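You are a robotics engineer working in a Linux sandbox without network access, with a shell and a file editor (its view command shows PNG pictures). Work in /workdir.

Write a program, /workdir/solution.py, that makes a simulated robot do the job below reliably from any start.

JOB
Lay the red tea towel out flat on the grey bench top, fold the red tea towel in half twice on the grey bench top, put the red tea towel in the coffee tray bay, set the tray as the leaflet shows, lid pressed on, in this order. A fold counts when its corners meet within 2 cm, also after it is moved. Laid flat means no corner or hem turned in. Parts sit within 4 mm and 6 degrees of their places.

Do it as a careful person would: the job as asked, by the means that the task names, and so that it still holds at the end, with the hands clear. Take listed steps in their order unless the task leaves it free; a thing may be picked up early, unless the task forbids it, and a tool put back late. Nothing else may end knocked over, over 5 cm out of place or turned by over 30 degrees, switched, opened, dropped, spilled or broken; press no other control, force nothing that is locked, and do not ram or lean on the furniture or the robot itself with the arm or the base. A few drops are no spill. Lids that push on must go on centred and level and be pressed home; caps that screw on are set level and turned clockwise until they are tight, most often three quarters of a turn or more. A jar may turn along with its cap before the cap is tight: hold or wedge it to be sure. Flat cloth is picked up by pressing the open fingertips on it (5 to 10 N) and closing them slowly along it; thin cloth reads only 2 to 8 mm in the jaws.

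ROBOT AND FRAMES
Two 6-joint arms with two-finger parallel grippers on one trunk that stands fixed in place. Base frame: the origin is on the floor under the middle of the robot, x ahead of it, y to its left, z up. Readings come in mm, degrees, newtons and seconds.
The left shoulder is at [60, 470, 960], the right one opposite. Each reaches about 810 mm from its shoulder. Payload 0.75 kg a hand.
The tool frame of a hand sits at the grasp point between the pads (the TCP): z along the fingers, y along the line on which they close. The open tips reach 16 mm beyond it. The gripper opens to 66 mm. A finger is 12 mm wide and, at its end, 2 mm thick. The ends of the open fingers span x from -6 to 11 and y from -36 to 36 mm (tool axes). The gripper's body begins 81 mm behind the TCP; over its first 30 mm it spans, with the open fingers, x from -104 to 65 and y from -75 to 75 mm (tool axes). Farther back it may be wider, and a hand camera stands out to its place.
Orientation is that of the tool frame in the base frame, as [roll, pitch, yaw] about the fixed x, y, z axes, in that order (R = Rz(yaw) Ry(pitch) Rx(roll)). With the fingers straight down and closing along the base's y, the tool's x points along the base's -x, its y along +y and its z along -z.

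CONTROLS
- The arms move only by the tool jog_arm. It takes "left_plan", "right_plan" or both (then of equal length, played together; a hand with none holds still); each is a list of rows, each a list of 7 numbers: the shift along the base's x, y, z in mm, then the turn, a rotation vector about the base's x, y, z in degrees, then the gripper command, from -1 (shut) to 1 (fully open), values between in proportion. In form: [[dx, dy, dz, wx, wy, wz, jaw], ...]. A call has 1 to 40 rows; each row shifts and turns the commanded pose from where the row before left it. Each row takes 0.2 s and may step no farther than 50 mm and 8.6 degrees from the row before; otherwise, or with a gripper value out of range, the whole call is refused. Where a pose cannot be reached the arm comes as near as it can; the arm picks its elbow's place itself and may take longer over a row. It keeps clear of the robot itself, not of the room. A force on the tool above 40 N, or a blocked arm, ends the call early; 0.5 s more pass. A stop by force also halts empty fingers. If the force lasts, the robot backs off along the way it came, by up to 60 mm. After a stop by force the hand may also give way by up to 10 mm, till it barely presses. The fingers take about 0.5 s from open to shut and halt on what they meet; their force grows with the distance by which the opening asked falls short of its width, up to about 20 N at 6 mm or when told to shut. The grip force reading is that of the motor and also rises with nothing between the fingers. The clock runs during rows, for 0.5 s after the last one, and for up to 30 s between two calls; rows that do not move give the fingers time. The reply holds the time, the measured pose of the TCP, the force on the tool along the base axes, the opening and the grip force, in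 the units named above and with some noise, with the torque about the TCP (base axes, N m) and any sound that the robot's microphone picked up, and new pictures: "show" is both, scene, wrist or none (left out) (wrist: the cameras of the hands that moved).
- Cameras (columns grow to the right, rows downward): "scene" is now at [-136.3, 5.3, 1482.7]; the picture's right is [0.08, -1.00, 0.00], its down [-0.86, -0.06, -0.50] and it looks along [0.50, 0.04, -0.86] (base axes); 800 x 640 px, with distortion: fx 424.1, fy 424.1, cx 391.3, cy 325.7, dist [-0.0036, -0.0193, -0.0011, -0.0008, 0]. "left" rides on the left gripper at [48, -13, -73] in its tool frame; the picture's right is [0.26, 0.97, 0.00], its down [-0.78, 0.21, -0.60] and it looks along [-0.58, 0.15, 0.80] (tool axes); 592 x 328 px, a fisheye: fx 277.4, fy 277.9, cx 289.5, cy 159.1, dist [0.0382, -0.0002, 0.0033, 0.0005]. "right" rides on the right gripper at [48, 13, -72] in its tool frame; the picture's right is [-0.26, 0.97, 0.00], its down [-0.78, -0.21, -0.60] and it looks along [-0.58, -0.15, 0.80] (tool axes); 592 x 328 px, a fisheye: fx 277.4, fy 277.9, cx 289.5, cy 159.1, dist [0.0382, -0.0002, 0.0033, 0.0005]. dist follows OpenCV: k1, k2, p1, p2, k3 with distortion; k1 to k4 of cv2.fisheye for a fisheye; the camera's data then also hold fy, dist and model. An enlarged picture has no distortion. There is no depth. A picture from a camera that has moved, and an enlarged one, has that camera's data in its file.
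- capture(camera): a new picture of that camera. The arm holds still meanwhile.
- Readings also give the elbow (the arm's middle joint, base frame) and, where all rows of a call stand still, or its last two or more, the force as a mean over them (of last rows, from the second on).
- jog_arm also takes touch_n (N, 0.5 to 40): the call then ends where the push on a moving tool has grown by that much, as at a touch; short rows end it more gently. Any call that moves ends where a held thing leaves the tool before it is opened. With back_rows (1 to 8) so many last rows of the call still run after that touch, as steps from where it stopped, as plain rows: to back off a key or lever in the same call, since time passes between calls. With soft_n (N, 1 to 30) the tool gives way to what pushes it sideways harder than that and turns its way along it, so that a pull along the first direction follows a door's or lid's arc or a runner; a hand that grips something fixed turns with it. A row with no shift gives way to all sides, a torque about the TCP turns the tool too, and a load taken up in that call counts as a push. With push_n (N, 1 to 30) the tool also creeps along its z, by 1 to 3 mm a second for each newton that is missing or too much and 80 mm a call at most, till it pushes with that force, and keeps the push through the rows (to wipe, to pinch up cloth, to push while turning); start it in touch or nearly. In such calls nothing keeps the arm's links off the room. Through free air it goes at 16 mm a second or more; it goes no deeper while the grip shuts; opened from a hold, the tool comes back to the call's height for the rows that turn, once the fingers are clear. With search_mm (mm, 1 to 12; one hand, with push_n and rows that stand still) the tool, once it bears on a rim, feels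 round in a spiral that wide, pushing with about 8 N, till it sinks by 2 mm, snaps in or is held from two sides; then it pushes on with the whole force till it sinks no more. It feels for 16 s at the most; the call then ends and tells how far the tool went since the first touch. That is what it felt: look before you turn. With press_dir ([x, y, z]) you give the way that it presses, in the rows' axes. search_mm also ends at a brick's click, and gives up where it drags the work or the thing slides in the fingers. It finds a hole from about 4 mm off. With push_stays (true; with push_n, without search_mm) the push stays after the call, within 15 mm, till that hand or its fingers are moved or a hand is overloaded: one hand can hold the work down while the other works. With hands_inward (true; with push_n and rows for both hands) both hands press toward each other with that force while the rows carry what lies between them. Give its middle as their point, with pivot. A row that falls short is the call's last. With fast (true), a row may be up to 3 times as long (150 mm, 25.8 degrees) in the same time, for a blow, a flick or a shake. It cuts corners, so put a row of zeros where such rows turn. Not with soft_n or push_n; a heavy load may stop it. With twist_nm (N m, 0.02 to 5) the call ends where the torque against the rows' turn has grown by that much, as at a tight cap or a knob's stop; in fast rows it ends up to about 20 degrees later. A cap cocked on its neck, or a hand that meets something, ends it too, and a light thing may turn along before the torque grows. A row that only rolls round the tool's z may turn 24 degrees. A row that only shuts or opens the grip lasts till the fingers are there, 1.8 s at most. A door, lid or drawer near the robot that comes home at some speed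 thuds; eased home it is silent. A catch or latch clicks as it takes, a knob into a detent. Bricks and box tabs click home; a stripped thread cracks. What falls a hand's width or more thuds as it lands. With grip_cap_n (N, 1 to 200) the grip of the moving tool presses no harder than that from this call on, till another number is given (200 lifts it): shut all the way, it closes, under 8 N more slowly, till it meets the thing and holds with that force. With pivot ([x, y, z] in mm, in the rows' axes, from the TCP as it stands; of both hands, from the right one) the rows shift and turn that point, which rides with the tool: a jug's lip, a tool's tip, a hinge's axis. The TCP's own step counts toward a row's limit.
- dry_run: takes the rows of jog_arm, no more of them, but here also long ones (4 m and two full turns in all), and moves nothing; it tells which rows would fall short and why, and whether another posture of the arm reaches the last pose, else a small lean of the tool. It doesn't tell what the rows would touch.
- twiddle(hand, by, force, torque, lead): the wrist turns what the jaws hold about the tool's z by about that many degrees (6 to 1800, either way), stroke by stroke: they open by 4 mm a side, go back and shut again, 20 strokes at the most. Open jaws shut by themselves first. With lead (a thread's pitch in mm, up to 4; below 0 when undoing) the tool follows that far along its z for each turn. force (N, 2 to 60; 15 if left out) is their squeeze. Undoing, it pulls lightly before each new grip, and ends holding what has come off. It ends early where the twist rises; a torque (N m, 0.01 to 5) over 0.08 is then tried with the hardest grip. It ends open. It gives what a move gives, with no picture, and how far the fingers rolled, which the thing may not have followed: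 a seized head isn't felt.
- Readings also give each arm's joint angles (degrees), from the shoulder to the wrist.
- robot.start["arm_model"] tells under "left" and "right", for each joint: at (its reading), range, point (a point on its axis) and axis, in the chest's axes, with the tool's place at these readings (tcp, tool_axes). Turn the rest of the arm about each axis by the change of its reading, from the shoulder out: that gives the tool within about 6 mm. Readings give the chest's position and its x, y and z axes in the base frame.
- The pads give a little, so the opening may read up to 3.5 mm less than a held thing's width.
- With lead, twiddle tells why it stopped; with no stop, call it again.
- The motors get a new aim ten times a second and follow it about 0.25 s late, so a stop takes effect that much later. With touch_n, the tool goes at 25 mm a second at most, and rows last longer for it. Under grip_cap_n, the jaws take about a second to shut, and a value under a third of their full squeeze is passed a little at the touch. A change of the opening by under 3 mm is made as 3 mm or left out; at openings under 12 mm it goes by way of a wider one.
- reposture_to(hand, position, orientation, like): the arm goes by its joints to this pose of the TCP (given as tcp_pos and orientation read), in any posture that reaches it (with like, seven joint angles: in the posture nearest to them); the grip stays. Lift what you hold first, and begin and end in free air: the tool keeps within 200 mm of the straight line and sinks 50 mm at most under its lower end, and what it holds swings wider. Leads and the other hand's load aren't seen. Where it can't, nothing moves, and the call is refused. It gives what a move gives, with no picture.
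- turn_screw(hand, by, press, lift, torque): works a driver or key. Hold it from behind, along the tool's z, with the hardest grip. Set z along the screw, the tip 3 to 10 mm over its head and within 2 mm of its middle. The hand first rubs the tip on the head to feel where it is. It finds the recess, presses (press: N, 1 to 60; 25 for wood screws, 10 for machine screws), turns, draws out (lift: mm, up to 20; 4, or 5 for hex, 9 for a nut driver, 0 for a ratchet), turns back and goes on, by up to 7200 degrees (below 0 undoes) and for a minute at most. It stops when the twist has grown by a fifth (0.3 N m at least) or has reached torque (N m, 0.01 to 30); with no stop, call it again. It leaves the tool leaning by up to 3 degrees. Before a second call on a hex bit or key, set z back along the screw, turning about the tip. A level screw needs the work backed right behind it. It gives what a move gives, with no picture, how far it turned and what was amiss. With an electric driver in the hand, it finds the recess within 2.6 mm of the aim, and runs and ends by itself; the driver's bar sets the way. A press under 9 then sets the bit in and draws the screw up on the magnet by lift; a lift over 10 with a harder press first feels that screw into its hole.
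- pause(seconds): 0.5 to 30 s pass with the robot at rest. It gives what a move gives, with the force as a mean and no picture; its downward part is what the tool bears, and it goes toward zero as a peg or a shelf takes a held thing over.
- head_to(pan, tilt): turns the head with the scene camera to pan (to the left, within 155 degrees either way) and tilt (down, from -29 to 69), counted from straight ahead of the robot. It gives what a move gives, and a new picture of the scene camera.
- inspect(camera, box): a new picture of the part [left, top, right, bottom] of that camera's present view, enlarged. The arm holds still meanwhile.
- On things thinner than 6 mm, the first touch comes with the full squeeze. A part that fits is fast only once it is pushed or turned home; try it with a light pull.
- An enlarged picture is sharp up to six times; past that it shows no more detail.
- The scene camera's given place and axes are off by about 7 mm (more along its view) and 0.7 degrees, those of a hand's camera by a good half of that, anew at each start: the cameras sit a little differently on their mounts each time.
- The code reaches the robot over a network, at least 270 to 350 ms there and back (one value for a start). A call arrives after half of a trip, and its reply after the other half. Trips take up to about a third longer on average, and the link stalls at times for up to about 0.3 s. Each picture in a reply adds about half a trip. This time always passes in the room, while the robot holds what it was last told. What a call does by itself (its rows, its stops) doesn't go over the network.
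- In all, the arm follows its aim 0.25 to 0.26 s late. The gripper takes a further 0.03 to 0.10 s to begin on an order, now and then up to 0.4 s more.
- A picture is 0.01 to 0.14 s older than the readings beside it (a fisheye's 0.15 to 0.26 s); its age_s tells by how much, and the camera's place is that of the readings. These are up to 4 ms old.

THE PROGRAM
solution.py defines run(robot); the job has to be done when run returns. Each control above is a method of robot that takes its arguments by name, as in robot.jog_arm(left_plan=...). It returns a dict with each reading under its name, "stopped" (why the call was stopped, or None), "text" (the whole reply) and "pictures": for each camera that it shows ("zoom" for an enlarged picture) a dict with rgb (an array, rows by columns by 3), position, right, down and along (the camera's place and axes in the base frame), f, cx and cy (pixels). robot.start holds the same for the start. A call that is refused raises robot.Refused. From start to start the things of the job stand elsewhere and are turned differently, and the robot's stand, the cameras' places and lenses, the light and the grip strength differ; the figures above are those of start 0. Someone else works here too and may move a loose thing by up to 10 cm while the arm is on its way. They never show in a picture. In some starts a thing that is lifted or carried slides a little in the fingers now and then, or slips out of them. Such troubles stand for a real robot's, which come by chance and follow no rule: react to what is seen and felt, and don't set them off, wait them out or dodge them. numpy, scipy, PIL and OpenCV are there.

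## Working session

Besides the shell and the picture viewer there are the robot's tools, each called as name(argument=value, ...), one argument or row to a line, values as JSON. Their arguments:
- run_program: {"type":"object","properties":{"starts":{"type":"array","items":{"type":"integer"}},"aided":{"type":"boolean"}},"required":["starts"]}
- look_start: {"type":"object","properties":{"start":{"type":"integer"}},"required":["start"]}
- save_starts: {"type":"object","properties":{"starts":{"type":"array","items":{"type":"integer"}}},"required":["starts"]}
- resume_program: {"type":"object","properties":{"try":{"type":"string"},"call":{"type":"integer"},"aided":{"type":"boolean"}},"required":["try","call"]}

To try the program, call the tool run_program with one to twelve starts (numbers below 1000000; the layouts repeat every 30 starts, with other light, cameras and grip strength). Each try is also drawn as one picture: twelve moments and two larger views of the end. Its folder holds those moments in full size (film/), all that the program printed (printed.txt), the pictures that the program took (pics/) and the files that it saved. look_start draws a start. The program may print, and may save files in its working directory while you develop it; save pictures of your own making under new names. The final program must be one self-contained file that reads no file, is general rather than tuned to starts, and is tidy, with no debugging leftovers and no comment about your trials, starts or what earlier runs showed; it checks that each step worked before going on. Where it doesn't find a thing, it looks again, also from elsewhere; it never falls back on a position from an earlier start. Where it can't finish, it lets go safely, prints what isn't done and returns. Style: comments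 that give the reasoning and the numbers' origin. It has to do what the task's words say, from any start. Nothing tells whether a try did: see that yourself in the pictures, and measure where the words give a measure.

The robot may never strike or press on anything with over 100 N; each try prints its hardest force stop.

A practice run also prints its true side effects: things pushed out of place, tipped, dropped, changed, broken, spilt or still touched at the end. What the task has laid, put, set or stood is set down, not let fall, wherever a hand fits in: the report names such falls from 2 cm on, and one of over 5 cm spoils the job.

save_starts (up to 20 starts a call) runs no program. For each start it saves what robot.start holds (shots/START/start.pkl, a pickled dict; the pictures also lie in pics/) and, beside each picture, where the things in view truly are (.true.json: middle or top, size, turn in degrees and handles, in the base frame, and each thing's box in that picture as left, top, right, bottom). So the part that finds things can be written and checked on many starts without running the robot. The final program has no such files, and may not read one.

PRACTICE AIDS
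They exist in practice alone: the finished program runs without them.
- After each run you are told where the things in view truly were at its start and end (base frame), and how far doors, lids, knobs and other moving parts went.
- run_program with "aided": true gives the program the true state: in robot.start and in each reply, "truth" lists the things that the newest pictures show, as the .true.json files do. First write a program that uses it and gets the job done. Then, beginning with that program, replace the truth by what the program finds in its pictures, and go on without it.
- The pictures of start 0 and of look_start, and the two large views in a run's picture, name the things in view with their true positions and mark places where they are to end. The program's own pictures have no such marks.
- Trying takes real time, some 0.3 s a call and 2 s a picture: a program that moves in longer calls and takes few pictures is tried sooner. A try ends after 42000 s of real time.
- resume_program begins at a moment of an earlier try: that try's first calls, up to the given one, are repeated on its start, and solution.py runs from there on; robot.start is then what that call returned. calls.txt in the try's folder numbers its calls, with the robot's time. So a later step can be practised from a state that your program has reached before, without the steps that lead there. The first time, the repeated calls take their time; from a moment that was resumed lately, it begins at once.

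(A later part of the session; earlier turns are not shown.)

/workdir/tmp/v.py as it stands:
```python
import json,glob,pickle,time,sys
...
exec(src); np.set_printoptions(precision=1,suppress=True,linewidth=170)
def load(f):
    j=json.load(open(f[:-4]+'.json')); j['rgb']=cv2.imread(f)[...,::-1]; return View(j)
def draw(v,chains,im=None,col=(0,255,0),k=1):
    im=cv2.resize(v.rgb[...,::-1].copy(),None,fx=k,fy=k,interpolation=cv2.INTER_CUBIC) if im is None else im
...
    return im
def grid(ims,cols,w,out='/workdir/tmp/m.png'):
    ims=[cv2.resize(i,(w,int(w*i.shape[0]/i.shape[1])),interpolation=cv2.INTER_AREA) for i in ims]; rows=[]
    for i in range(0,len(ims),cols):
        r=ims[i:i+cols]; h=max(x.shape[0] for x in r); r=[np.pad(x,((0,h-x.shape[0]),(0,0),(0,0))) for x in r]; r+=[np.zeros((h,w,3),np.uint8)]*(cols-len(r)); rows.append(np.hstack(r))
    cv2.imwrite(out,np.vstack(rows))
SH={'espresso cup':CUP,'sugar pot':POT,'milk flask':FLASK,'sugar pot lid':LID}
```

```bash
cd /workdir && cat dev/fit.py dev/things.py
```

```text
# ---------------------------------------------------------------------------
# Fitting outlines of known shapes to pictures
# ---------------------------------------------------------------------------

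RANDOM = np.random.default_rng(0)


class Edges:
    """The thin colour edges of a picture, sorted into eight directions."""

    def __init__(self, view):
        self.view = view
        image = cv2.GaussianBlur(np.log(view.rgb.astype(np.float32) + 25), (0, 0), 1.1)
        gx, gy = (cv2.Sobel(image, cv2.CV_32F, dx, 1 - dx) / 8 for dx in (1, 0))
        even, odd = (gx * gx - gy * gy).sum(2), 2 * (gx * gy).sum(2)
        strength, normal = (even * even + odd * odd) ** 0.25, np.arctan2(odd, even) / 2
        v, u = np.indices(strength.shape, np.float32)
        beside = [cv2.remap(strength, u + s * np.cos(normal), v + s * np.sin(normal), cv2.INTER_LINEAR) for s in (1, -1)]
        grain = 2 * np.percentile(strength, 40) + 0.002
        weight = (strength >= np.maximum(*beside)) * np.clip((strength - grain) / (strength + 0.015), 0, 1)
        self.layers = [weight * np.clip(1.7 - abs((normal * 8 / np.pi - k) % 8 - 4), 0, 1) for k in range(8)]
        self.blurred = {}

    def support(self, chains, blur):
        """For each set of curves, how well its points lie on edges that run their way, 0 to 1."""
        if blur not in self.blurred:
            self.blurred[blur] = np.vstack([np.minimum(cv2.GaussianBlur(layer.astype(np.float32), (0, 0), blur) * 2.5 * blur, 1)
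                                            for layer in self.layers])
        rows, columns = self.view.rgb.shape[:2]
        uv = self.view.pixel(chains).astype(np.float32)
        way = np.gradient(uv, axis=-2)
        layer = np.round(np.arctan2(way[..., 1], way[..., 0]) * 8 / np.pi) % 8
        inside = (uv > 2).all(-1) & (uv < (columns - 3, rows - 3)).all(-1)
        u, v = (a.reshape(len(a), -1) for a in (uv[..., 0], uv[..., 1] + rows * layer))
        found = cv2.remap(self.blurred[blur], u, v, cv2.INTER_LINEAR)
        return np.where(inside.reshape(found.shape), found, 0.15).mean(1)


def refine(score, guess, spread, blur=4):
    """The parameters that score best near a guess, and their score.

    Each round draws new ones along the steps that paid in the last, on ever less blurred edges."""
    guess, spread = np.asarray(guess, float), np.asarray(spread, float)
    mean, scatter = np.zeros(len(guess)), np.eye(len(guess))
    rounds = [b for b in (8, 4, 2, 2, 1, 1) if b <= blur for _ in range(len(guess))]
    for i, blur in enumerate(rounds):
        draws = RANDOM.multivariate_normal(mean, scatter, 120 if i else 1000)
        merit = score(guess + draws * spread, blur) - 0.003 * (draws * draws).sum(1)
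        steps = draws[np.argsort(-merit)[:15]] - mean
        mean, scatter = mean + steps.mean(0), 0.8 * steps.T @ steps / len(steps) + 0.25 * scatter
    found = guess + mean * spread
    return found, float(score(found[None], 1)[0])


def axis_of(tilt):
    """The direction that leans from the upright by the given degrees toward x and y."""
    angle = np.radians(np.linalg.norm(tilt, axis=-1, keepdims=True)) + 1e-9
    return np.concatenate([np.radians(tilt) * np.sin(angle) / angle, np.cos(angle)], -1)


def tilt_of(axis):
    return unit(axis[:2]) * np.degrees(np.arccos(np.clip(axis[2], -1, 1)))


class Shape:
    """A turned thing, described by (radius, depth below its top) in mm.

    From the side, `circles` show whole, `skirts` by their near half and `sides`, stretches of the profile,
    where the line of sight grazes them. From close above, the circles and the `deep` ones are all that shows."""

    def __init__(self, height, circles, skirts, sides, deep=()):
        self.height, self.circles, self.skirts, self.sides, self.deep = height, circles, skirts, sides, list(deep)
        self.radius = max(r for r, _ in circles + self.deep)

    def outline(self, poses, eye):
        """Its curves as seen from `eye`, for poses (top x, y, z, tilt toward x, y)."""
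        top, axis = poses[:, :3], axis_of(poses[:, 3:])
        above = ((eye - top) * axis).sum(1, keepdims=True)
        facing = eye - top - above * axis
        aside = np.linalg.norm(facing, axis=1, keepdims=True) + 1e-6
        facing = facing / aside
        t = np.linspace(0.05, 0.95, 10)
        if eye[2] < 1200:
            curves = [(r, depth, 2 * np.pi * (t + k) / 3) for r, depth in self.circles + self.deep for k in range(3)]
        else:
            curves = [(r, depth, np.pi * (t + k)) for r, depth in self.circles for k in range(2)]
            curves += [(r, depth, (2 * t - 1) * np.arccos(np.minimum(r / aside, 0.9))) for r, depth in self.skirts]
            for (r0, d0), (r1, d1) in self.sides:
                r, depth = r0 + t * (r1 - r0), d0 + t * (d1 - d0)
                grazing = np.arccos(np.clip((r - (r1 - r0) / (d1 - d0) * (above + depth)) / aside, -1, 1))
                curves += [(r, depth, grazing), (r, depth, -grazing)]
        local = np.stack([np.stack(np.broadcast_arrays(r * np.cos(a), r * np.sin(a), 0 * aside - depth), -1)
                          for r, depth, a in curves], 1)
        return top[:, None, None] + local @ np.stack([facing, np.cross(axis, facing), axis], 1)[:, None]

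    def score(self, edges):
        return lambda poses, blur: edges.support(self.outline(poses, edges.view.position), blur)


# Profiles measured in enlarged pictures.
CUP = Shape(58, [(26.9, 0.5), (23.9, 0.4)], [(23.7, 57.5)], [((26.9, 1), (23.6, 55))], [(20.7, 54)])
POT = Shape(62, [(25.3, 0.4), (22.5, 0.4)], [(23.9, 61)], [((25.3, 1), (24.3, 59))], [(21.3, 58)])
FLASK = Shape(75, [(18.6, 0.5), (15.7, 0.3)], [(23.1, 73.8)], [((16.6, 16), (24.3, 39)), ((24.3, 39), (23.6, 72))],
              [(13.5, 17), (24.3, 39)])
LID = Shape(29, [(8.8, 0.3), (26, 16)], [(26.3, 21.2), (9.1, 15), (23.3, 27.8)], [((9.1, 2), (9.1, 15))])


def line(a, b, pieces=1):
    """A straight edge as curves of ten points each."""
    return np.linspace(a, b, 10 * pieces + 2)[1:-1].reshape(pieces, 10, -1)


def box(x0, y0, x1, y1, z, pieces=2):
    corners = vec((x0, y0, z), (x1, y0, z), (x1, y1, z), (x0, y1, z))
    return np.concatenate([line(a, b, pieces) for a, b in zip(corners, np.roll(corners, 1, 0))])


def circle(centre, radius):
    a = np.radians(np.arange(0, 360, 18)).reshape(2, 10)
    return centre + radius * np.stack([np.cos(a), np.sin(a), 0 * a], -1)


def placed(points, poses):
    """Points of a thing that stands on the bench, for poses (x, y, heading)."""
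    poses = np.asarray(poses, float)
    x, y, a = (poses[..., k].reshape(poses.shape[:-1] + (1,) * (np.ndim(points) - 1)) for k in range(3))
    c, s, (px, py, pz) = np.cos(np.radians(a)), np.sin(np.radians(a)), np.moveaxis(np.asarray(points, float), -1, 0)
    return np.stack([x + c * px - s * py, y + s * px + c * py, pz + 0 * x], -1)


def peaks(score, poses, apart, count, blur):
    """The best of many poses, no two of them nearer than `apart`."""
    merit = np.concatenate([score(part, blur) for part in np.array_split(poses, len(poses) // 3000 + 1)])
    found = []
    while len(found) < count and merit.max() > 0:
        found.append(poses[np.argmax(merit)])
        merit[np.hypot(*(poses - found[-1])[:, :2].T) < apart] = 0
    return found


def lattice(*ranges):
    return np.stack(np.meshgrid(*ranges), -1).reshape(-1, len(ranges)).astype(float)
# ---------------------------------------------------------------------------
# Finding the tray, the leaflet and the crockery
# ---------------------------------------------------------------------------

BENCH = 740.0
PLATFORM = 200, 835     # the front edge and the top of what the robot stands on
# The tray in its own axes (x across it, y toward the bay), measured in enlarged pictures.
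TRAY_HALF, TRAY_FLOOR, TRAY_RIM, RING_TOP = vec(128, 185), 745.5, 770.0, 756.0
RINGS = vec(*[(x, y, TRAY_FLOOR) for x in (77.4, 0, -77.4) for y in (-56, -134)])
BAY = vec(0, 84, TRAY_FLOOR)
TRAY_WALLS = np.concatenate([box(-128, -185, 128, 185, TRAY_RIM, 3), box(-123, -180, 123, 180, TRAY_RIM, 3),
                             *[line((-120, y, 766), (120, y, 766), 2) for y in (-12, -18)]])
RING_EDGES = np.array([np.concatenate([circle(at_height(ring, RING_TOP), r) for r in (25.3, 30.6)]) for ring in RINGS])
TRAY_EDGES = np.concatenate([TRAY_WALLS, *RING_EDGES])
# The leaflet is 420 by 300 mm and leans back by 29 degrees. Its plan of the tray is drawn at 0.245 of life size.
LEAFLET_SLOPE = axis_of(vec(28.8, 0))
SHAPES = {"blue cup": CUP, "white cup": CUP, "sugar pot": POT, "milk flask": FLASK, "lid": LID}
FOR_RINGS = ["sugar pot", "milk flask", "blue cup", "blue cup", "white cup", "white cup"]


def standing(edges, curves):
    return lambda poses, blur: edges.support(placed(curves, poses), blur)


def search(edges, curves, poses, spread):
    """The best pose of a standing thing, and its score."""
    starts = peaks(standing(edges, curves[::2]), poses, 20, 4, 4)
    return max((refine(standing(edges, curves), start, spread) for start in starts), key=lambda r: r[1])


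def on_leaflet(points):
    return BENCH * UP + points[..., :1] * LEAFLET_SLOPE + points[..., 1:2] * vec(0, 1, 0)


def on_plan(points):
    return on_leaflet(vec(66, -151.5, 0) + 0.245 * points)


LEAFLET_EDGES = np.concatenate([on_leaflet(box(0, -209, 301, 209, 0, 4)), on_leaflet(box(7, -200, 271, 200, 0, 2)),
                                on_plan(box(-128, -185, 128, 185, 0, 2))])


def colours(view, points):
    """The picture's colours at some points, as fractions of the grey of bench and paper."""
    image = cv2.GaussianBlur(view.rgb.astype(np.float32), (0, 0), 2) + 1
    pixels = image[::4, ::4].reshape(-1, 3)
    paleness = pixels.min(1)
    grey = np.median(pixels[paleness > np.percentile(paleness, 75)], 0)
    u, v = np.moveaxis(np.clip(view.pixel(points), 0, vec(*image.shape[1::-1]) - 1).astype(int), -1, 0)
    return image[v, u] / grey


def looks_like(kind, view, tops):
    """Whether the colour just inside a vessel's mouth, or on the lid's knob, suits a kind of thing."""
    aside = SHAPES[kind].circles[0][0] / 2 * unit(np.cross(UP, np.reshape(tops, (-1, 3)).mean(0) - view.position))
    r, g, b = np.moveaxis(colours(view, np.stack([tops + aside, tops - aside])).mean(0), -1, 0)
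    if np.ndim(r)==0: _col.append(vec(r,g,b))
    plain = (b < 1.5 * r) & (r < 1.35 * b)
    return {"blue cup": b >= 1.5 * r, "white cup": plain & (g > 0.36), "sugar pot": plain & (g <= 0.36),
            "milk flask": (b < 0.62 * g) & (r < 1.6 * g), "lid": (r > 1.25 * b) & (b > 0.45 * g)}[kind]
_col=[]

def read_leaflet(view, leaflet):
    """What the plan shows in each ring. Taking the best match for all six at once allows for one being hidden."""
    plan = np.concatenate([on_plan(box(-128, -185, 128, 185, 0, 2)), *[on_plan(circle(ring, 23)) for ring in RINGS]])
    pose = refine(standing(Edges(view), plan), leaflet, [3, 3, 0.3])[0]
    seen = np.log(colours(view, placed(on_plan(RINGS), pose)))
    printed = {"sugar pot": (0.57, 0.43, 0.29), "milk flask": (0.59, 0.48, 0.24),
               "blue cup": (0.22, 0.27, 0.42), "white cup": (0.72, 0.7, 0.65)}
    cost = np.array([[min(np.linalg.norm(c - np.log(printed[kind])), 0.8) for c in seen] for kind in FOR_RINGS])
    kinds, rings = linear_sum_assignment(cost)
    L('   plan cost',cost[kinds,rings]*10)
    return [FOR_RINGS[k] for k in np.argsort(rings)], int((cost[kinds, rings] > 0.45).sum())


class Item:
    """A piece of crockery: the middle of its top and the direction of its axis."""

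    def __init__(self, kind, pose, score=0.0):
        self.kind, self.shape, self.pose, self.score = kind, SHAPES[kind], np.asarray(pose, float), score
        self.top, self.axis = self.pose[:3], axis_of(self.pose[3:])
        self.foot = self.top - self.shape.height * self.axis
        self.tilt = float(np.linalg.norm(self.pose[3:]))

    def fitted(self, edges, spread, tries=2):
        return Item(self.kind, *max((refine(self.shape.score(edges), self.pose, spread) for _ in range(tries)),
                                    key=lambda r: r[1]))

    def moved(self, top, axis):
        return Item(self.kind, [*top, *tilt_of(axis)], self.score)


def survey(view, middle, half):
    """The pieces of crockery that stand or lean within a rectangle on the bench."""
    edges = Edges(view)
    spots = lattice(*[np.arange(m - h, m + h, 4) for m, h in zip(middle, half)])
    tilts = [vec(0, 0)] + [18 * toward(a)[:2] for a in range(0, 360, 45)]
    found = []
    for kind, shape in SHAPES.items():
        tops = np.column_stack([spots, np.full(len(spots), TRAY_FLOOR + shape.height)])
        tops = tops[looks_like(kind, view, tops)]
        if len(tops):
            poses = np.vstack([np.column_stack([tops, np.tile(tilt, (len(tops), 1))]) for tilt in tilts])
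            found += [Item(kind, pose).fitted(edges, [3, 3, 3, 6, 6], 1) for pose in peaks(shape.score(edges), poses, 12, 6, 2)]
    items = []
    for item in sorted(found, key=lambda item: -item.score):
        taken = [other for other in items if other.kind == item.kind]
        if (item.score > 0.35 and len(taken) < max(1, FOR_RINGS.count(item.kind))
                and all(dist(item.top, other.top) > 25 for other in items) and looks_like(item.kind, view, item.top)):
            items.append(item); item.col=_col[-1]
    return items
```

```bash
cd /workdir && cat dev/crock.py dev/e.py dev/dbg.py dev/wrap.py; cat tmp/t7.py
```

```text
# ---------------------------------------------------------------------------
# Setting the tray
# ---------------------------------------------------------------------------

# How far below its top each shape is gripped, its width there, and the opening that clears it.
GRIPS = {CUP: (9, 53, 66), POT: (9, 50, 66), FLASK: (8, 38, 60), LID: (-5, 18, 40)}
PADS = vec(3, 0, 0)     # the middle of the pads, in tool axes


def hand_balls(width):
    """Balls (x, y, z, radius) in tool axes that cover the fingers, the body, the camera and its housing."""
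    fingers = [(4, side * (width / 2 + out), z, r) for side in (-1, 1)
               for out, z, r in ((1, 12, 4), (3, -4, 7), (7, -25, 11), (14, -50, 16))]
    return vec(*fingers, (0, 50, -100, 26), (0, -50, -100, 26), (52, 13, -78, 18), (-85, 0, -115, 32), (-45, 0, -110, 28))


def clearance(p, R, width, items, leaflet):
    """The least gap between the hand and the crockery, the leaflet or the robot's own platform."""
    balls = hand_balls(width)
    centres = p + balls[:, :3] @ R.T
    sheet = (centres - at_height(leaflet, BENCH)) @ about_z(leaflet[2])
    gaps = [np.maximum(centres[:, 0] - PLATFORM[0], centres[:, 2] - PLATFORM[1]),
            np.maximum(sheet @ np.cross(LEAFLET_SLOPE, vec(0, 1, 0)), abs(sheet[:, 1]) - 210)]
    for item in items:
        above = (centres - item.top) @ item.axis
        aside = np.linalg.norm(np.cross(centres - item.top, item.axis), axis=1) - item.shape.radius
        gaps.append(np.where(above > 0, np.hypot(above, aside.clip(0)), aside))
    return float((np.min(gaps, 0) - balls[:, 3]).min())


def grip_pose(item, side, lean):
    """The fingers on either side of a thing's top, leaning toward the camera's side so that it looks straight in."""
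    R = turn(np.cross(UP, item.axis), item.tilt) @ leaning(down(side), toward(side), lean)
    return item.top - GRIPS[item.shape][0] * item.axis - R @ PADS, R


def plan_grip(arm, item, goal, others, leaflet):
    """One lean for both taking and setting down, and the camera's side for each, leaving the most room."""
    def choices(thing, lean, width):
        for off in (-100, -80, -60, -40, -20, 20, 40, 60, 80, 100):
            side = arm.bearing(thing.top) + off
            p, R = grip_pose(thing, side, lean)
            if all(arm.reaches(p + shift, R) for shift in (12 * toward(side - off), 70 * UP)):
                yield min(clearance(p, R, width, others, leaflet), 9) - 0.01 * abs(off), side, off
    _, width, opening = GRIPS[item.shape]
    plans = [(take + put - 0.05 * abs(lean - 20) - (a * b < 0), lean, first, second)
             for lean in range(0, 41, 5) for puts in [list(choices(goal, lean, width + 9))]
             for take, first, a in choices(item, lean, opening) for put, second, b in puts]
    L('   plan',np.array(max(plans)) if plans else None)
    return max(plans)[1:] if plans else None


def take(bot, arm, item, side, lean):
    """Grip a piece of crockery. Returns it in tool axes, or None if it was not there or not caught."""
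    _, width, opening = GRIPS[item.shape]
    p, R = grip_pose(item, side, lean)
    high = 65 * item.axis + 10 * toward(side)
    arm.move(*travel(arm, p + high, R, 900), width=FULL_WIDTH, step=45)
    arm.calibrate()
    edges = Edges(arm.look())
    poses = item.pose + lattice(range(-39, 40, 3), range(-39, 40, 3), (-10, 0, 10), [0], [0])
    first = max((Item(item.kind, pose).fitted(edges, [2, 2, 4, 3, 3], 1) for pose in peaks(item.shape.score(edges), poses, 5, 4, 2)),
                key=lambda found: found.score)
    L('   first %.2f'%first.score,first.pose-item.pose,arm.camera_error); show(edges.view,first)
    if first.score < 0.25 or dist(first.top, item.top) > 35:
        return None
    # The hand's true lean is some degrees off its reading, so the thing seems to drift as the hand comes down.
    # Two looks measure that drift and tell where it will end.
    p, before = p + first.top - item.top, arm.p
    low = 27 if item.shape is LID else 33
    arm.settle(p + low * item.axis, R, within=2.5, step=12, width=opening)
    edges = Edges(arm.look())
    second = first.fitted(edges, [2.5, 2.5, 2.5, 3, 3], 3)
    L('   second %.2f'%second.score,second.pose-first.pose); show(edges.view,second)
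    if second.score < 0.25:
        return None
    drift = np.clip(flat(second.top - first.top) / ((before - arm.p) @ item.axis), -0.1, 0.1)
    p = p + second.top - first.top + low * drift
    arm.settle(p + (low - 5) * item.axis, R, within=1.5, tries=2, step=8)
    if arm.go(p, R, step=6, touch_n=12)["stopped"] and arm.p[2] > p[2] + 6:
        arm.go(arm.p + 50 * UP, step=12)
        return None
    L('   at grip',arm.p-p); arm.look()
    arm.grip(0); st(arm,'gripped')
    if abs(arm.width - width) > 6:
        arm.grip(opening)
        arm.go(arm.p + 50 * UP, step=12)
        return None
    return (item.top - grip_pose(item, side, lean)[0]) @ R, item.axis @ R


class Sight:
    """Where a hand truly is among the things that the scene camera has mapped."""

    def __init__(self, arm):
        self.arm, self.offset, self.twist, self.doubt = arm, np.zeros(3), np.eye(3), 1.0

    p = property(lambda self: self.arm.p + self.offset)
    R = property(lambda self: self.twist @ self.arm.R)

    def _true(self, view):
        view = copy.copy(view)
        view.position, view.axes = self.p + self.twist @ (view.position - self.arm.p), self.twist @ view.axes
        return view

    def look(self, curves, centre):
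        """Take a picture, match mapped curves to it, and return it with the camera's true pose."""
        taken = self.arm.look()
        edges = Edges(self._true(taken))
        def score(errors, blur):
            spin = Rotation.from_rotvec(errors[:, 3:], degrees=True).as_matrix()
            return edges.support((curves - centre) @ spin.swapaxes(1, 2)[:, None] + centre + errors[:, None, None, :3], blur)
        spread = self.doubt * vec(12, 12, 8, 3, 3, 3)
        blurs = (8, 8, 4, 4, 4, 4, 2, 2, 2, 2, 1, 1, 1, 1)
        fits=[refine(score, np.zeros(6), spread, blurs) for _ in range(3)]
        error, merit = max(fits, key=lambda r: r[1])
        back = Rotation.from_rotvec(-error[3:], degrees=True).as_matrix()
        self.offset, self.twist = centre + back @ (self.p - centre - error[:3]) - self.arm.p, back @ self.twist
        self.doubt, edges.view = 0.35, self._true(taken)
        L('   sight',[round(f[1],2) for f in fits],self.offset,rotation_vector(self.twist))
        return edges

    def go(self, p, R, **how):
        self.arm.settle(p - self.offset, self.twist.T @ R, **how)


def put(bot, arm, held, goal, side, lean, tray, others):
    """Carry the held piece over its place, line it up by both cameras, and lower it in. False if it was lost."""
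    top, axis = held
    shape, sight = goal.shape, Sight(arm)
    _, width, opening = GRIPS[shape]
    lost = lambda: arm.width < width - 8
    over = max([TRAY_RIM] + [other.top[2] for other in others]) + 16 + shape.height
    p, R = grip_pose(goal, side, lean)
    arm.move(*travel(arm, at_height(p, over - GRIPS[shape][0]), R, over - GRIPS[shape][0]), step=22, twist=6)
    free = [edges for ring, edges in zip(RINGS, RING_EDGES) if all(dist(placed(ring, tray), other.foot) > 30 for other in others)]
    entry = 8 if shape is LID else RING_TOP - TRAY_FLOOR
    for rise in (entry + 14, entry + 4):
        if lost():
            return False
        curves = np.concatenate([placed(np.concatenate([TRAY_WALLS, *free]), tray)]
                                + [other.shape.outline(other.pose[None], sight.p + 80 * UP)[0] for other in others])
        edges = sight.look(curves, goal.foot)
        item = goal.moved(sight.p + sight.R @ top, sight.R @ axis); g=item.pose
        item = item.fitted(edges, [2.5, 2.5, 2.5, 3, 3], 3); L('   hand %.2f'%item.score,item.pose-g,'->',item.pose-goal.pose); show(edges.view,item,curves); g=item.pose
        edges=Edges(bot.zoom(item.top - 20 * UP, 110))
        item = item.fitted(edges, [1.2, 1.2, 1.2, 3, 3], 3); L('   scene %.2f'%item.score,item.pose-g,'->',item.pose-goal.pose); show(edges.view,item); tr(bot,item,goal)
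        top, axis = (item.top - sight.p) @ sight.R, item.axis @ sight.R
        R = turn(np.cross(item.axis, UP), item.tilt) @ sight.R
        p = goal.top - R @ top
        sight.go(at_height(p, sight.p[2]), R, tries=1, step=12)
        sight.go(p + rise * UP, R, within=1.2, tries=3, step=12); L('   off',sight.p-p-rise*UP)
    tr(bot,goal.moved(sight.p + sight.R @ top, sight.R @ axis),goal)
    arm.rows(still(arm, 8), push_n=4, press_dir=[0, 0, -1]); L('   down',sight.p-p); st(arm); tr(bot,goal.moved(sight.p + sight.R @ top, sight.R @ axis),goal)
    if shape is LID or sight.p[2] - p[2] > 6:
        r=arm.rows(still(arm, 4), push_n=25 if shape is LID else 8, search_mm=5, press_dir=[0, 0, -1]); L('   search',sight.p-p,r['text'][:300].split('\n')[0]); st(arm); tr(bot,goal.moved(sight.p + sight.R @ top, sight.R @ axis),goal)
    arm.grip(width + 10)
    arm.go(arm.p + 60 * UP, step=12)
    return True


def stand_clear(bot, arm):
    p = vec(300, 700 * arm.side, 1040)
    arm.move(*travel(arm, p, down(arm.bearing(p) + 90 * np.sign(wrap(heading(arm.R[:, 0]) - arm.bearing(arm.p)))), 930), step=48, twist=8.4)


def find_tray(bot, near):
    edges = Edges(bot.zoom(at_height(near, RING_TOP), 290))
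    return search(edges, TRAY_EDGES, near + lattice(range(-112, 113, 7), range(-112, 113, 7), range(-12, 13, 3)), [4, 4, 1.5])


def calibrate_scene(bot, tray):
    """Put the scene camera right along its view, where its error is largest, by the tray's known size."""
    edges = Edges(bot.zoom(at_height(tray, RING_TOP), 260))
    ray = unit(at_height(tray, RING_TOP) - edges.view.position)
    def score(poses, blur):
        return edges.support(placed(TRAY_EDGES, poses[:, :3]) - poses[:, 3, None, None, None] * ray, blur)
    pose, m = max((refine(score, [*tray, 0], [5, 5, 1, 12]) for _ in range(3)), key=lambda r: r[1])
    bot.scene_error[:3] += pose[3] * ray @ edges.view.axes; L('scene',pose,'%.2f'%m)
    return pose[:3]


def place_of(kind, ring, tray):
    """A piece as it is to stand in a ring; the lid's plug goes 7.8 mm into the pot."""
    height = SHAPES[kind].height + (POT.height - 7.8) * (kind == "lid")
    return Item(kind, [*placed(RINGS[ring] + height * UP, tray), 0, 0])


def in_place(bot, goal):
    edges = Edges(bot.zoom(goal.top - 20 * UP, 110))
    found = goal.fitted(edges, [3, 3, 1, 4, 4], 3); L('   RESULT %.2f'%found.score,found.pose-goal.pose); tr(bot,found,goal); show(edges.view,found)
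    return found.score > 0.33 and dist(found.top, goal.top) < 3.6 and found.tilt < 5 and looks_like(goal.kind, edges.view, found.top)


def set_tray(bot, tray, leaflet):
    arm = bot.right
    stand_clear(bot, arm)
    bot.call("head_to", pan=-18, tilt=50)
    tray = calibrate_scene(bot, find_tray(bot, tray)[0])
    kinds, _ = read_leaflet(bot.zoom(placed(on_plan(BAY), leaflet), 130), leaflet)
    steps = [(kind, ring) for ring, kind in enumerate(kinds)]
    steps.insert(kinds.index("sugar pot") + 1, ("lid", kinds.index("sugar pot")))
    for count, (kind, ring) in enumerate(steps):
        for attempt in range(4):
            done = [place_of(*step, tray) for step in steps[:count]]
            middle = tray[:2] + (20, -250)
            items = survey(bot.zoom(at_height(middle, 780), 300), middle, (290, 250)); L(_n[0],kind,'=====',tray,' | '.join('%s %.2f t%d %s'%(i.kind[:5],i.score,i.tilt,i.col*10) for i in items) if not done else len(items))
            items = [item for item in items if all(dist(item.top, other.top) > 20 for other in done) or item.kind == kind == "lid"]
            item = min((item for item in items if item.kind == kind), key=lambda item: dist(item.top, place_of(kind, ring, tray).top), default=None)
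            if item is None:
                L('not found'); continue
            loose = [other for other in items if other is not item]
            item = item.fitted(Edges(bot.zoom(item.top - 20 * UP, 110)), [2, 2, 2, 4, 4], 4); L('   item %.2f'%item.score,item.pose)
            lean, first, second = plan_grip(arm, item, place_of(kind, ring, tray), loose + done, leaflet)
            held = take(bot, arm, item, first, lean)
            if held:
                if not put(bot, arm, held, place_of(kind, ring, tray), second, lean, tray, loose + done): L('LOST'); L([x for x in bot.now.get('truth',[]) if x['name'][:5] in ('espre','sugar','milk ')])
            stand_clear(bot, arm)
            tray, m = find_tray(bot, tray)
            if in_place(bot, place_of(kind, ring, tray)):
                break
        else:
            L('FAILED'); return
    L('ALL DONE')
def run(robot):
    b=Bot(robot); E=Edges(b.scene)
    b.move({a:travel(a,vec(300,700*a.side,1040),down(a.bearing(vec(300,700*a.side,0))+180)) for a in (b.left,b.right)},step=45); b.call('head_to',pan=-5,tilt=50); E=Edges(b.scene)
    q,m=search(E,TRAY_EDGES,lattice(range(330,560,8),range(-250,150,8),(-8,-4,0,4,8)),[5,5,2])
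    lf,m2=search(E,LEAFLET_EDGES,lattice(q[0]+np.arange(130,330,8),q[1]+np.arange(-220,60,8),range(-12,13,3)),[5,5,2]); L('tray',q,m,'leaflet',lf,m2)
    set_tray(b,q,lf)
import pickle
np.set_printoptions(precision=1,suppress=True,linewidth=170)
_f=open('log.txt','w'); _n=[0]
def L(*a): print(*a,file=_f,flush=True)
_call=Bot.call
def _c(self,control,**k):
    r=_call(self,control,**k); _n[0]+=1
    if r.get('stopped'): L('   STOP',_n[0],r['stopped'][:100])
    for l in r['text'].split('\n'):
        if 'sound' in l or 'short' in l: L('   ',_n[0],l[:140])
    return r
Bot.call=_c
def st(a,tag=''): L(_n[0],tag,a.bot.now['clock'],a.name[0],'p',a.p,'F',a.force,'w',a.width,a.bot.now[a.name+'_grasp_force'])
def towel(b):
    t=[x for x in b.now.get('truth',[]) if x['name']=='red tea towel']
    return t[0] if t else None
def pt(b,tag=''):
    t=towel(b); L(_n[0],tag,'towel',t and (np.array(t['own_corners']).astype(int).tolist(),t['top_z'],t['lies_open']))
def corners(b): return np.array(towel(b)['own_corners'],float)
def thing(b,n): return [x for x in b.now['truth'] if x['name']==n][0]
def look(b,tag,yc=-30):
    v=b.zoom(vec(430,yc,740),400); s=Spread(v); pt(b,tag)
    L('  area %.0f'%(s.area/1000),[(c.point[:2].astype(int).tolist(),int(c.angle),int(c.blunt)) for c in s.corners]); return s
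_k=[0]
def dbg(im): _k[0]+=1; cv2.imwrite('dbg%03d.png'%_k[0],im)
def show(v,item,curves=None):
    im=v.rgb[...,::-1].copy()
    for c,col in ((curves,(255,0,255)),(item.shape.outline(item.pose[None],v.position),(0,255,0))):
        if c is not None:
            for p in v.pixel(c).reshape(-1,2):
                if abs(p).max()<2000: cv2.circle(im,tuple(int(x) for x in p*16),12,col,-1,cv2.LINE_AA,4)
    _k[0]+=1; cv2.imwrite('dbg%03d_%03d.jpg'%(_k[0],_n[0]),im)
def tr(b,item,goal):
    if 'truth' not in b.now: return
    T=[x for x in b.now['truth'] if x['name'] in('espresso cup','sugar pot','milk flask','sugar pot lid') and (x['name']=='sugar pot lid')==(item.kind=='lid')]; t=[x for x in b.now['truth'] if x['name']=='coffee tray']
    if not T or not t: return
    c=(item.top+item.foot)/2; x=min(T,key=lambda x:dist(x['centre'],c)); rings=placed(RINGS,[*t[0]['centre'][:2],t[0]['yaw']+90]); ring=min(rings,key=lambda r:dist(r,goal.top))
    L('      true',vec(*x['centre'])-at_height(ring,(goal.top+goal.foot)[2]/2),'tilt',x['tilt'],'est',c-(goal.top+goal.foot)/2,'%.0f'%item.tilt)
_run=run
def run(robot):
    try: _run(robot)
    except Exception:
        import traceback; L(traceback.format_exc()[-900:])
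exec(open('/workdir/tmp/v.py').read())
S=[]
for r in ('068','069'):
    for f in sorted(glob.glob(f'/workdir/runs/{r}_start8/pics/*right.png'))[-2:]: S.append((f,vec(445,-50,0),0))
for s in (0,15,20,22):
    d=f'/workdir/runs/067_start{s}'; c=[x for x in pickle.load(open(d+'/truth.pkl','rb')) if x['name']=='coffee tray'][0]['centre']; S.append((sorted(glob.glob(d+'/pics/*right.png'))[-2],vec(*c[:2],0),2))
def A(score,g): return max((refine(score,g,vec(12,12,8,3,3,3),8) for _ in range(6)),key=lambda r:r[1])
def B(score,g):
    b=refine(score,g,vec(12,12,8,3,3,3),8)
    for k in range(5): b=max(b,refine(score,b[0]+RANDOM.normal(size=6)*vec(1.5,1.5,6,2,2,.5),vec(2,2,2,1,1,.7),2),key=lambda r:r[1])
    return b
def C(score,g):
    b=refine(score,g,vec(12,12,8,3,3,3),8)
    for k in range(5): b=max(b,refine(score,b[0],vec(2,2,5,2,2,.7),2),key=lambda r:r[1])
    return b
for f,tray,k in S:
    v=load(f); E=Edges(v); out=[]
    for name in ('plain','low'):
        M=TRAY_EDGES if name=='plain' else np.concatenate([TRAY_EDGES,box(-123,-180,123,180,745.5,3),*[line((-120,y,745.5),(120,y,745.5),2) for y in (-12,-18)]])
        curves=placed(M,tray); centre=placed(RINGS[k],tray)
        def score(e,blur):
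            spin=Rotation.from_rotvec(e[:,3:],degrees=True).as_matrix(); return E.support((curves-centre)@spin.swapaxes(1,2)[:,None]+centre+e[:,None,None,:3],blur)
        R={m.__name__:[m(score,RANDOM.normal(size=6)*vec(6,6,2,0,0,0)) for _ in range(3)] for m in (A,B,C)}; best=max(sum(R.values(),[]),key=lambda r:r[1])
        print(name,best[0],'%.2f'%best[1],{m:[round(float(dist(e,best[0])),1) for e,s in r] for m,r in R.items()})
```

```bash
cd /workdir && cat dev/towel.py dev/pinch.py
```

```text
# ---------------------------------------------------------------------------
# The towel
# ---------------------------------------------------------------------------


HELD = 0.8


def red(view):
    """Red cloth: green and blue both far under red and close to each other, unlike wood."""
    r, g, b = np.moveaxis(cv2.GaussianBlur(view.rgb, (0, 0), 0.8).astype(np.float32) + 4, -1, 0)
    mask = (r - g > 0.17 * r) & (np.abs(g - b) < 0.33 * (r - g)) & (r > 35)
    return cv2.morphologyEx(mask.astype(np.uint8), cv2.MORPH_OPEN, np.ones((3, 3), np.uint8))


def outlines(mask, least=150):
    """Outlines of the patches of a mask, the largest first."""
    found = cv2.findContours(mask, cv2.RETR_EXTERNAL, cv2.CHAIN_APPROX_NONE)[0]
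    return [c[:, 0].astype(float) for c in sorted(found, key=cv2.contourArea, reverse=True)
            if cv2.contourArea(c) >= least]


def meet(origins, rays):
    """The point nearest to some rays, and by how much the farthest of them misses it."""
    across = [np.eye(3) - np.outer(d, d) for d in rays]
    point = np.linalg.solve(sum(across), sum(A @ o for A, o in zip(across, origins)))
    return point, max(np.linalg.norm(A @ (point - o)) for A, o in zip(across, origins))


def hanging_outline(view, plumb):
    """The outline of the hanging towel, on the upright plane through `plumb` that faces the camera."""
    facing = unit(flat(plumb - view.position))
    for outline in outlines(red(view)):
        d = view.ray(outline)
        points = view.position + d * ((plumb - view.position) @ facing / np.maximum(d @ facing, 0.05))[:, None]
        if np.hypot(*(points - plumb)[:, :2].T).min() < 90:
            return points
    return None


def lowest(points):
    return points[points[:, 2] < points[:, 2].min() + 1].mean(0)



class Corner:
    """A vertex of the towel's outline with the directions of the two edges that leave it."""

    def __init__(self, ring, i):
        n = len(ring)
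        self.index, self.tip = i, ring[i]
        self.legs, middles = [], []
        for way in (1, -1):
            leg = ring[(i + way * np.arange(5, 28)) % n]
            along = np.linalg.svd(leg - leg.mean(0))[2][0]
            self.legs.append(along * np.sign(along @ (leg[-1] - leg[0])))
            middles.append(leg.mean(0))
        self.angle = float(np.degrees(np.arccos(np.clip(self.legs[0] @ self.legs[1], -1, 1))))
        self.inward = unit(sum(self.legs))
        self.point = self.tip
        if 40 < self.angle < 140:
            self.point = meet(middles, self.legs)[0]
        self.blunt = dist(self.point, self.tip)


class Spread:
    """The towel as it lies on the bench: its outline, a point every 2 mm, and the corners of that."""

    def __init__(self, view):
        outline = view.on_level(outlines(red(view))[0], BENCH + 2)
        outline = ndimage.gaussian_filter1d(outline, 1.5, axis=0, mode="wrap")
        run = np.concatenate([[0], np.cumsum(np.linalg.norm(np.diff(outline, axis=0), axis=1))])
        ring = np.column_stack([np.interp(np.arange(0, run[-1], 2), run, outline[:, k]) for k in range(3)])
        self.area = cv2.contourArea(ring[:, :2].astype(np.float32), oriented=True)
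        self.ring = ring = ring if self.area > 0 else ring[::-1]
        self.area = abs(self.area)
        back, on = ring - np.roll(ring, 12, 0), np.roll(ring, -12, 0) - ring
        bend = np.degrees(np.arctan2(np.cross(back, on)[:, 2], (back * on).sum(1)))
        peaks = (bend == ndimage.maximum_filter1d(bend, 25, mode="wrap")) & (bend > 35)
        self.corners = [Corner(ring, i) for i in np.flatnonzero(peaks)]


def upright(arm, spot, closing, later=0):
    """Fingers closing along a level direction, leaning about it only as far as the reach demands."""
    side = heading(closing) + 90
    if abs(wrap(side + later / 2 - arm.bearing(spot))) < 90:
        side += 180
    outward = toward(side) * np.sign(toward(side) @ (spot - arm.shoulder))
    for lean in range(0, 46, 5):
        R = leaning(down(side), outward, lean)
        if all(arm.reaches(at_height(spot, BENCH - 4) - TIP * R[:, 2], leaning(R, closing, tilt)) for tilt in (-9, 6)):
            return R
    return None


def travel(arm, p, R, height=880):
    """A way to a pose: straight up to a height that clears everything on the bench, across, and down."""
    start = at_height(arm.p, max(arm.p[2], height)), arm.R
    return [start, *arm.arc(at_height(p, max(p[2], height)), R, start=start), (p, R)]


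def hold_pose(arm):
    p = vec(350, 30 * arm.side, 1480)
    return p, arm.radial(p, -15)


def catch_pose(arm, p):
    return about_z(-20 * arm.side) @ arm.radial(p, -25, 180)


def wait_pose(arm):
    p = at_height(arm.shoulder + 420 * toward(-38 * arm.side), 1150)
    return p, catch_pose(arm, p)


def catch(bot, arm, holder):
    """Take the lowest corner of the hanging towel."""
    plumb = holder.p
    bot.call("pause", seconds=1)
    points = hanging_outline(bot.zoom(at_height(plumb, 1130), 380), plumb)
    tip = at_height(plumb, lowest(points)[2]); L('scene tip',lowest(points))
    R = catch_pose(arm, tip)
    ahead = unit(flat(R[:, 2]))
    across = np.cross(UP, ahead)
    origins, rays = [], []
    for side in (-1, 1):
        arm.go(tip - 105 * ahead + 55 * side * across, R, width=FULL_WIDTH)
        view = arm.look()
        origins.append(view.position)
        rays.append(unit(lowest(hanging_outline(view, tip)) - view.position))
    tip, miss = meet(origins, rays)
    C=corners(bot); L('tip',tip,'miss %.1f'%miss,'true',C[np.argmin(C[:,2])],'length %.0f'%(plumb[2]-tip[2]))
    arm.go(tip - 50 * ahead - 22 * UP, R)
    points = hanging_outline(arm.look(), tip)
    low = lowest(points)
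    band = points[(np.abs(points[:, 2] - low[2] - 22) < 3) & (np.hypot(*(points - low)[:, :2].T) < 70)] @ across
    grasp = low + across * ((band.min() + band.max()) / 2 - low @ across) + 20 * UP - 4 * ahead
    L('low',low,'width %.0f'%np.ptp(band),'grasp',grasp)
    arm.move((grasp - 45 * UP - 30 * ahead, R), (grasp - 45 * UP, R), (grasp - 15 * UP, R), step=20)
    arm.go(grasp, R, step=8); arm.look()
    arm.grip(0); st(arm,'caught'); arm.look(); C=corners(bot); L('  corner in tool',(C[np.argmin(C[:,2])]-arm.p)@arm.R)
    if arm.width > HELD:
        return plumb[2] - tip[2]
    arm.grip(FULL_WIDTH)
    arm.go(tip - 105 * ahead - 30 * UP, R)
    return None



def park_pose(arm):
    p = vec(330, 560 * arm.side, 1060)
    return p, down(arm.bearing(p) + 180)


def park(bot, *arms):
    bot.move({arm: [(at_height(arm.p, max(arm.p[2], 900)), None)]
              + arm.arc(*park_pose(arm), start=(at_height(arm.p, max(arm.p[2], 900)), arm.R)) for arm in arms}, step=45)


def tilted(arm, p, R, lean):
    return p, leaning(R, toward(arm.bearing(p)), lean)


def hem_spot(corner, leg, along=30, inside=12):
    """A pinch across a hem next to its corner: where, and the line of closing."""
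    e = corner.legs[leg]
    n = np.cross(UP, e) * np.sign(np.cross(UP, e) @ corner.inward)
    return corner.point + along * e + inside * n, n


PRESS = dict(push_n=6, press_dir=[0, 0, -1])


def at_level(points, z):
    return np.concatenate([points[..., :2], np.broadcast_to(z, points.shape[:-1])[..., None]], -1)


class Hem:
    """Where to pinch a hem: `along` mm from its corner, the inner finger `depth` mm onto the cloth."""

    def __init__(self, corner, leg, other_leg, along=22, depth=24):
        self.corner, self.leg, self.other_leg = flat(corner), unit(flat(leg)), unit(flat(other_leg))
        self.inward = np.cross(UP, self.leg) * np.sign(np.cross(UP, self.leg) @ self.other_leg)
        self.along, self.depth = along, depth

    width = property(lambda self: self.depth + 13)
    spot = property(lambda self: self.corner + self.along * self.leg + (self.depth - self.width / 2) * self.inward)

    def seen(self, view, reach, level=lambda p: BENCH + 2):
        """The corner as a picture shows it; `level` gives the bench's height in that camera's frame."""
        a, b = np.mgrid[-80:81, -80:81]
        wedge = self.corner + a[..., None] * self.leg + b[..., None] * self.other_leg
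        uv = view.pixel(at_level(wedge, level(wedge))).astype(np.float32)
        cloth = red(view)
        light = view.rgb.max(2)
        bare = (light > 0.4 * np.percentile(light, 90)) & (cloth == 0)
        votes = cloth.astype(np.float32) - cv2.erode(bare.astype(np.uint8), np.ones((3, 3), np.uint8))
        votes = cv2.remap(votes, uv[..., 0], uv[..., 1], cv2.INTER_LINEAR)
        gain = votes[::-1, ::-1].cumsum(0).cumsum(1)[::-1, ::-1] - 0.1 * (a * a + b * b)
        best = np.unravel_index(np.argmax(np.where(np.maximum(abs(a), abs(b)) <= reach, gain, -np.inf)), a.shape)
        im=np.dstack([np.clip(-votes,0,1)*200,np.clip(-votes,0,1)*200,abs(votes)*200]).astype(np.uint8); im[best[0]]=im[:,best[1]]=(0,255,0); dbg(im)
        return wedge[best]


def tips(arm):
    return arm.tips


def still(arm, n):
    return [[0, 0, 0, 0, 0, 0, arm.jaw]] * n


def level_fingers(arm, inward):
    """Roll the pressed hand from its inner finger over until the outer one touches too."""
    arm.rows(still(arm, 6), **PRESS)
    arm.rows([[0, 0, 0, *(0.8 * np.cross(inward, UP)), arm.jaw]] * 23, twist_nm=0.15, **PRESS)


def close_on_cloth(arm, inward, sweep=1.0):
    """Close slowly under pressure. The hand follows so that the inner finger keeps its place."""
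    widths = np.append(np.linspace(arm.width, 12, 7), [0, 0, 0])
    arm.rows(still(arm, 8) + [[*(sweep * less / 2 * inward), *(0.07 * np.cross(inward, UP)), jaw_for(width)]
                              for less, width in zip(-np.diff(widths), widths[1:])], **PRESS)


def holding(arm):
    return arm.width > HELD


def pinch(bot, hems, Rs=None):
    """Pinch hems, {arm: Hem}, and raise them a little. Returns each corner's offset from its fingertips."""
    Rs = dict(Rs) if Rs else {arm: upright(arm, hem.spot, hem.inward) for arm, hem in hems.items()}
    def over(arm, height, tilt=0):
        R = leaning(Rs[arm], hems[arm].inward, tilt)
        return at_height(hems[arm].spot, height) - R @ TIPS, R
    bot.move({arm: travel(arm, *over(arm, BENCH + 40, -9)) for arm in hems}, width=FULL_WIDTH, step=45)
    shifts = {}
    for arm, hem in hems.items():
        ok=arm.calibrate(); L('   calibrated',ok,arm.camera_error)
        shifts[arm] = hem.seen(arm.look(), 30) - hem.corner; L('   coarse',shifts[arm])
        hem.corner = hem.corner + shifts[arm]
    for arm, hem in hems.items():
        t=bot.now['clock']
        arm.move(over(arm, BENCH + 25, -9), over(arm, BENCH + 10, -9), step=12, width=hem.width + 6)
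        level_fingers(arm, hem.inward); L('   level %.1f'%(rotation_vector(arm.R@Rs[arm].T)@np.cross(hem.inward,UP)),tips(arm))
        Rs[arm], touch = arm.R, tips(arm)[2]
        slope = arm.R[2, 1] * flat(arm.R[:, 1])
        for attempt in range(3):
            arm.move((arm.p + 20 * UP, None), over(arm, touch + 14), step=12, width=hem.width)
            centre = tips(arm); c0=hem.corner
            hem.corner = hem.seen(arm.look(), 25, lambda p: touch + (p - centre) @ slope); L('   fine',hem.corner-c0)
            arm.settle(*over(arm, touch + 6), step=8); L('   off aim',arm.p-over(arm,touch+6)[0])
            close_on_cloth(arm, hem.inward); st(arm,'closed')
            arm.go(arm.p + 22 * UP, step=8); st(arm,'raised, %.1f s'%(bot.now['clock']-t))
            if holding(arm):
                break
        else:
            return None
    return shifts
```

```bash
cd /workdir && cat b.sh z.sh last.sh tmp/v.py; ls runs | tail -5; cat runs/069_start8/log.txt | head -70
```

```text
#!/bin/bash
cd /workdir; cat "$@" > solution.py && python3 -m py_compile solution.py && echo built
#!/bin/bash
# z.sh n cols width [kind]: log of newest run + montage of its last n zooms
cd /workdir; d=$(./last.sh); cat $d/log.txt | cut -c1-190; python3 tmp/mont.py tmp/m.png ${2:-3} ${3:-520} $(ls $d/pics/*${4-zoom}.png | tail -${1:-6})
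#!/bin/bash
ls -d /workdir/runs/* | sort | tail -1
import json,glob,pickle,time,sys
src=''.join(open('/workdir/dev/'+f).read()+'\n' for f in ('core.py','fit.py','things.py')); L=print
exec(src); np.set_printoptions(precision=1,suppress=True,linewidth=170)
def load(f):
    j=json.load(open(f[:-4]+'.json')); j['rgb']=cv2.imread(f)[...,::-1]; return View(j)
def draw(v,chains,im=None,col=(0,255,0),k=1):
    im=cv2.resize(v.rgb[...,::-1].copy(),None,fx=k,fy=k,interpolation=cv2.INTER_CUBIC) if im is None else im
    for p in np.nan_to_num(v.pixel(chains).reshape(-1,2)): cv2.circle(im,tuple(int(x) for x in ((p+.5)*k-.5)*16),16,col,-1,cv2.LINE_AA,4)
    return im
def grid(ims,cols,w,out='/workdir/tmp/m.png'):
    ims=[cv2.resize(i,(w,int(w*i.shape[0]/i.shape[1])),interpolation=cv2.INTER_AREA) for i in ims]; rows=[]
    for i in range(0,len(ims),cols):
        r=ims[i:i+cols]; h=max(x.shape[0] for x in r); r=[np.pad(x,((0,h-x.shape[0]),(0,0),(0,0))) for x in r]; r+=[np.zeros((h,w,3),np.uint8)]*(cols-len(r)); rows.append(np.hstack(r))
    cv2.imwrite(out,np.vstack(rows))
SH={'espresso cup':CUP,'sugar pot':POT,'milk flask':FLASK,'sugar pot lid':LID}
067_start20
067_start22
067_start8
068_start8
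069_start8
tray [463.7 -52.3  -0.1] 0.612829327583313 leaflet [ 693.9 -137.5   -1.8] 0.4026868939399719
scene [465.1 -54.2  -0.3  13.1] 0.72
   plan cost [2.6 1.7 0.9 1.4 0.8 0.4]
8 sugar pot ===== [465.1 -54.2  -0.3] white 0.77 t1 [6.1 5.9 5.5] | blue  0.66 t1 [0.6 1.3 2.8] | white 0.61 t1 [5.8 5.5 5.2] | sugar 0.57 t1 [2.8 2.9 3.2] | blue  0.55 t2 [0.6 1.3 2.7] | lid 0.51 t15 [10.6  8.6  6.3]
   item 0.61 [ 503.1 -303.9  808.9   -0.8    0.6]
   plan [17.6 20.  40.5 56.7]
   first 0.57 [-19.1   8.5   4.    0.9  -1.7] [-1.8  2.3  7.7 -0.  -0.3  0.8]
   second 0.56 [-0.2 -2.5 -0.1  0.1  0.2]
   at grip [-0.1 -1.5  0.1]
20 gripped 40.2 r p [ 480.6 -304.3  802.3] F [0.9 1.1 4.4] w 48.8 31.9
   sight [0.24, 0.24, 0.21] [20.1 -4.5 -1.2] [-0.7 -0.3  4.4]
   hand 0.54 [ 2.   1.9  0.7 -0.3 -1.6] -> [21.2 -2.3 79.3 -0.9 -1. ]
   scene 0.29 [-0.   0.7 -0.7 -0.7  0.6] -> [21.1 -1.6 78.6 -1.6 -0.4]
      true [21.6 -1.  77.5] tilt 2 est [22.  -1.4 78.6] 2
   off [-0.6  0.5 -0.2]
   sight [0.2, 0.21, 0.2] [19.2 -3.6 -0.6] [-0.7 -0.5  4.7]
   hand 0.55 [-0.1 -0.6  0.5  0.9 -0.5] -> [-1.6  0.8 25.4  0.8 -0.3]
   scene 0.26 [-2.  -1.8 -2.2 -0.8  0.4] -> [-3.6 -1.  23.2 -0.   0.1]
      true [-2.4 -1.  20.5] tilt 1 est [-3.6 -1.1 23.2] 0
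   off [ 0.6 -0.4  0.6]
      true [ 2.6  1.  15.5] tilt 1 est [ 0.6 -0.4 15.1] 0
   down [ 3.5  2.2 10. ]
32  63.1 r p [ 525.2 -107.8  809.9] F [-3.8 -1.4  5.9] w 48.4 31.2
      true [ 5.6  4.  10.5] tilt 0 est [ 3.8  2.5 10.1] 1
   search [ 0.7 -2.2  8.4] clock: 80.1
33  80.1 r p [ 522.4 -112.2  808.3] F [-1.6  2.1  9.5] w 48.4 31.0
      true [ 3.6  0.  10.5] tilt 3 est [ 1.4 -1.4  8.6] 3
   RESULT 0.60 [ -5.5  -5.7   0.6 -13.2  -5.8]
39 sugar pot ===== [465.1 -54.1  -0.3] white 0.75 t1 [6.1 5.9 5.5] | white 0.61 t1 [5.8 5.5 5.2] | blue  0.59 t1 [0.6 1.3 2.8] | blue  0.54 t2 [0.6 1.3 2.7] | lid 0.50 t15 [10.6  8.6  6.3]
not found
40 sugar pot ===== [465.1 -54.1  -0.3] white 0.75 t1 [6.1 5.9 5.5] | white 0.61 t1 [5.7 5.5 5.2] | blue  0.58 t1 [0.6 1.4 2.8] | blue  0.55 t2 [0.6 1.3 2.7] | lid 0.51 t15 [10.6  8.6  6.3]
not found
41 sugar pot ===== [465.1 -54.1  -0.3] white 0.77 t1 [6.1 5.8 5.5] | white 0.62 t1 [5.7 5.5 5.2] | blue  0.59 t1 [0.6 1.3 2.7] | blue  0.55 t2 [0.6 1.3 2.7] | lid 0.50 t15 [10.6  8.6  6.3]
not found
FAILED
```

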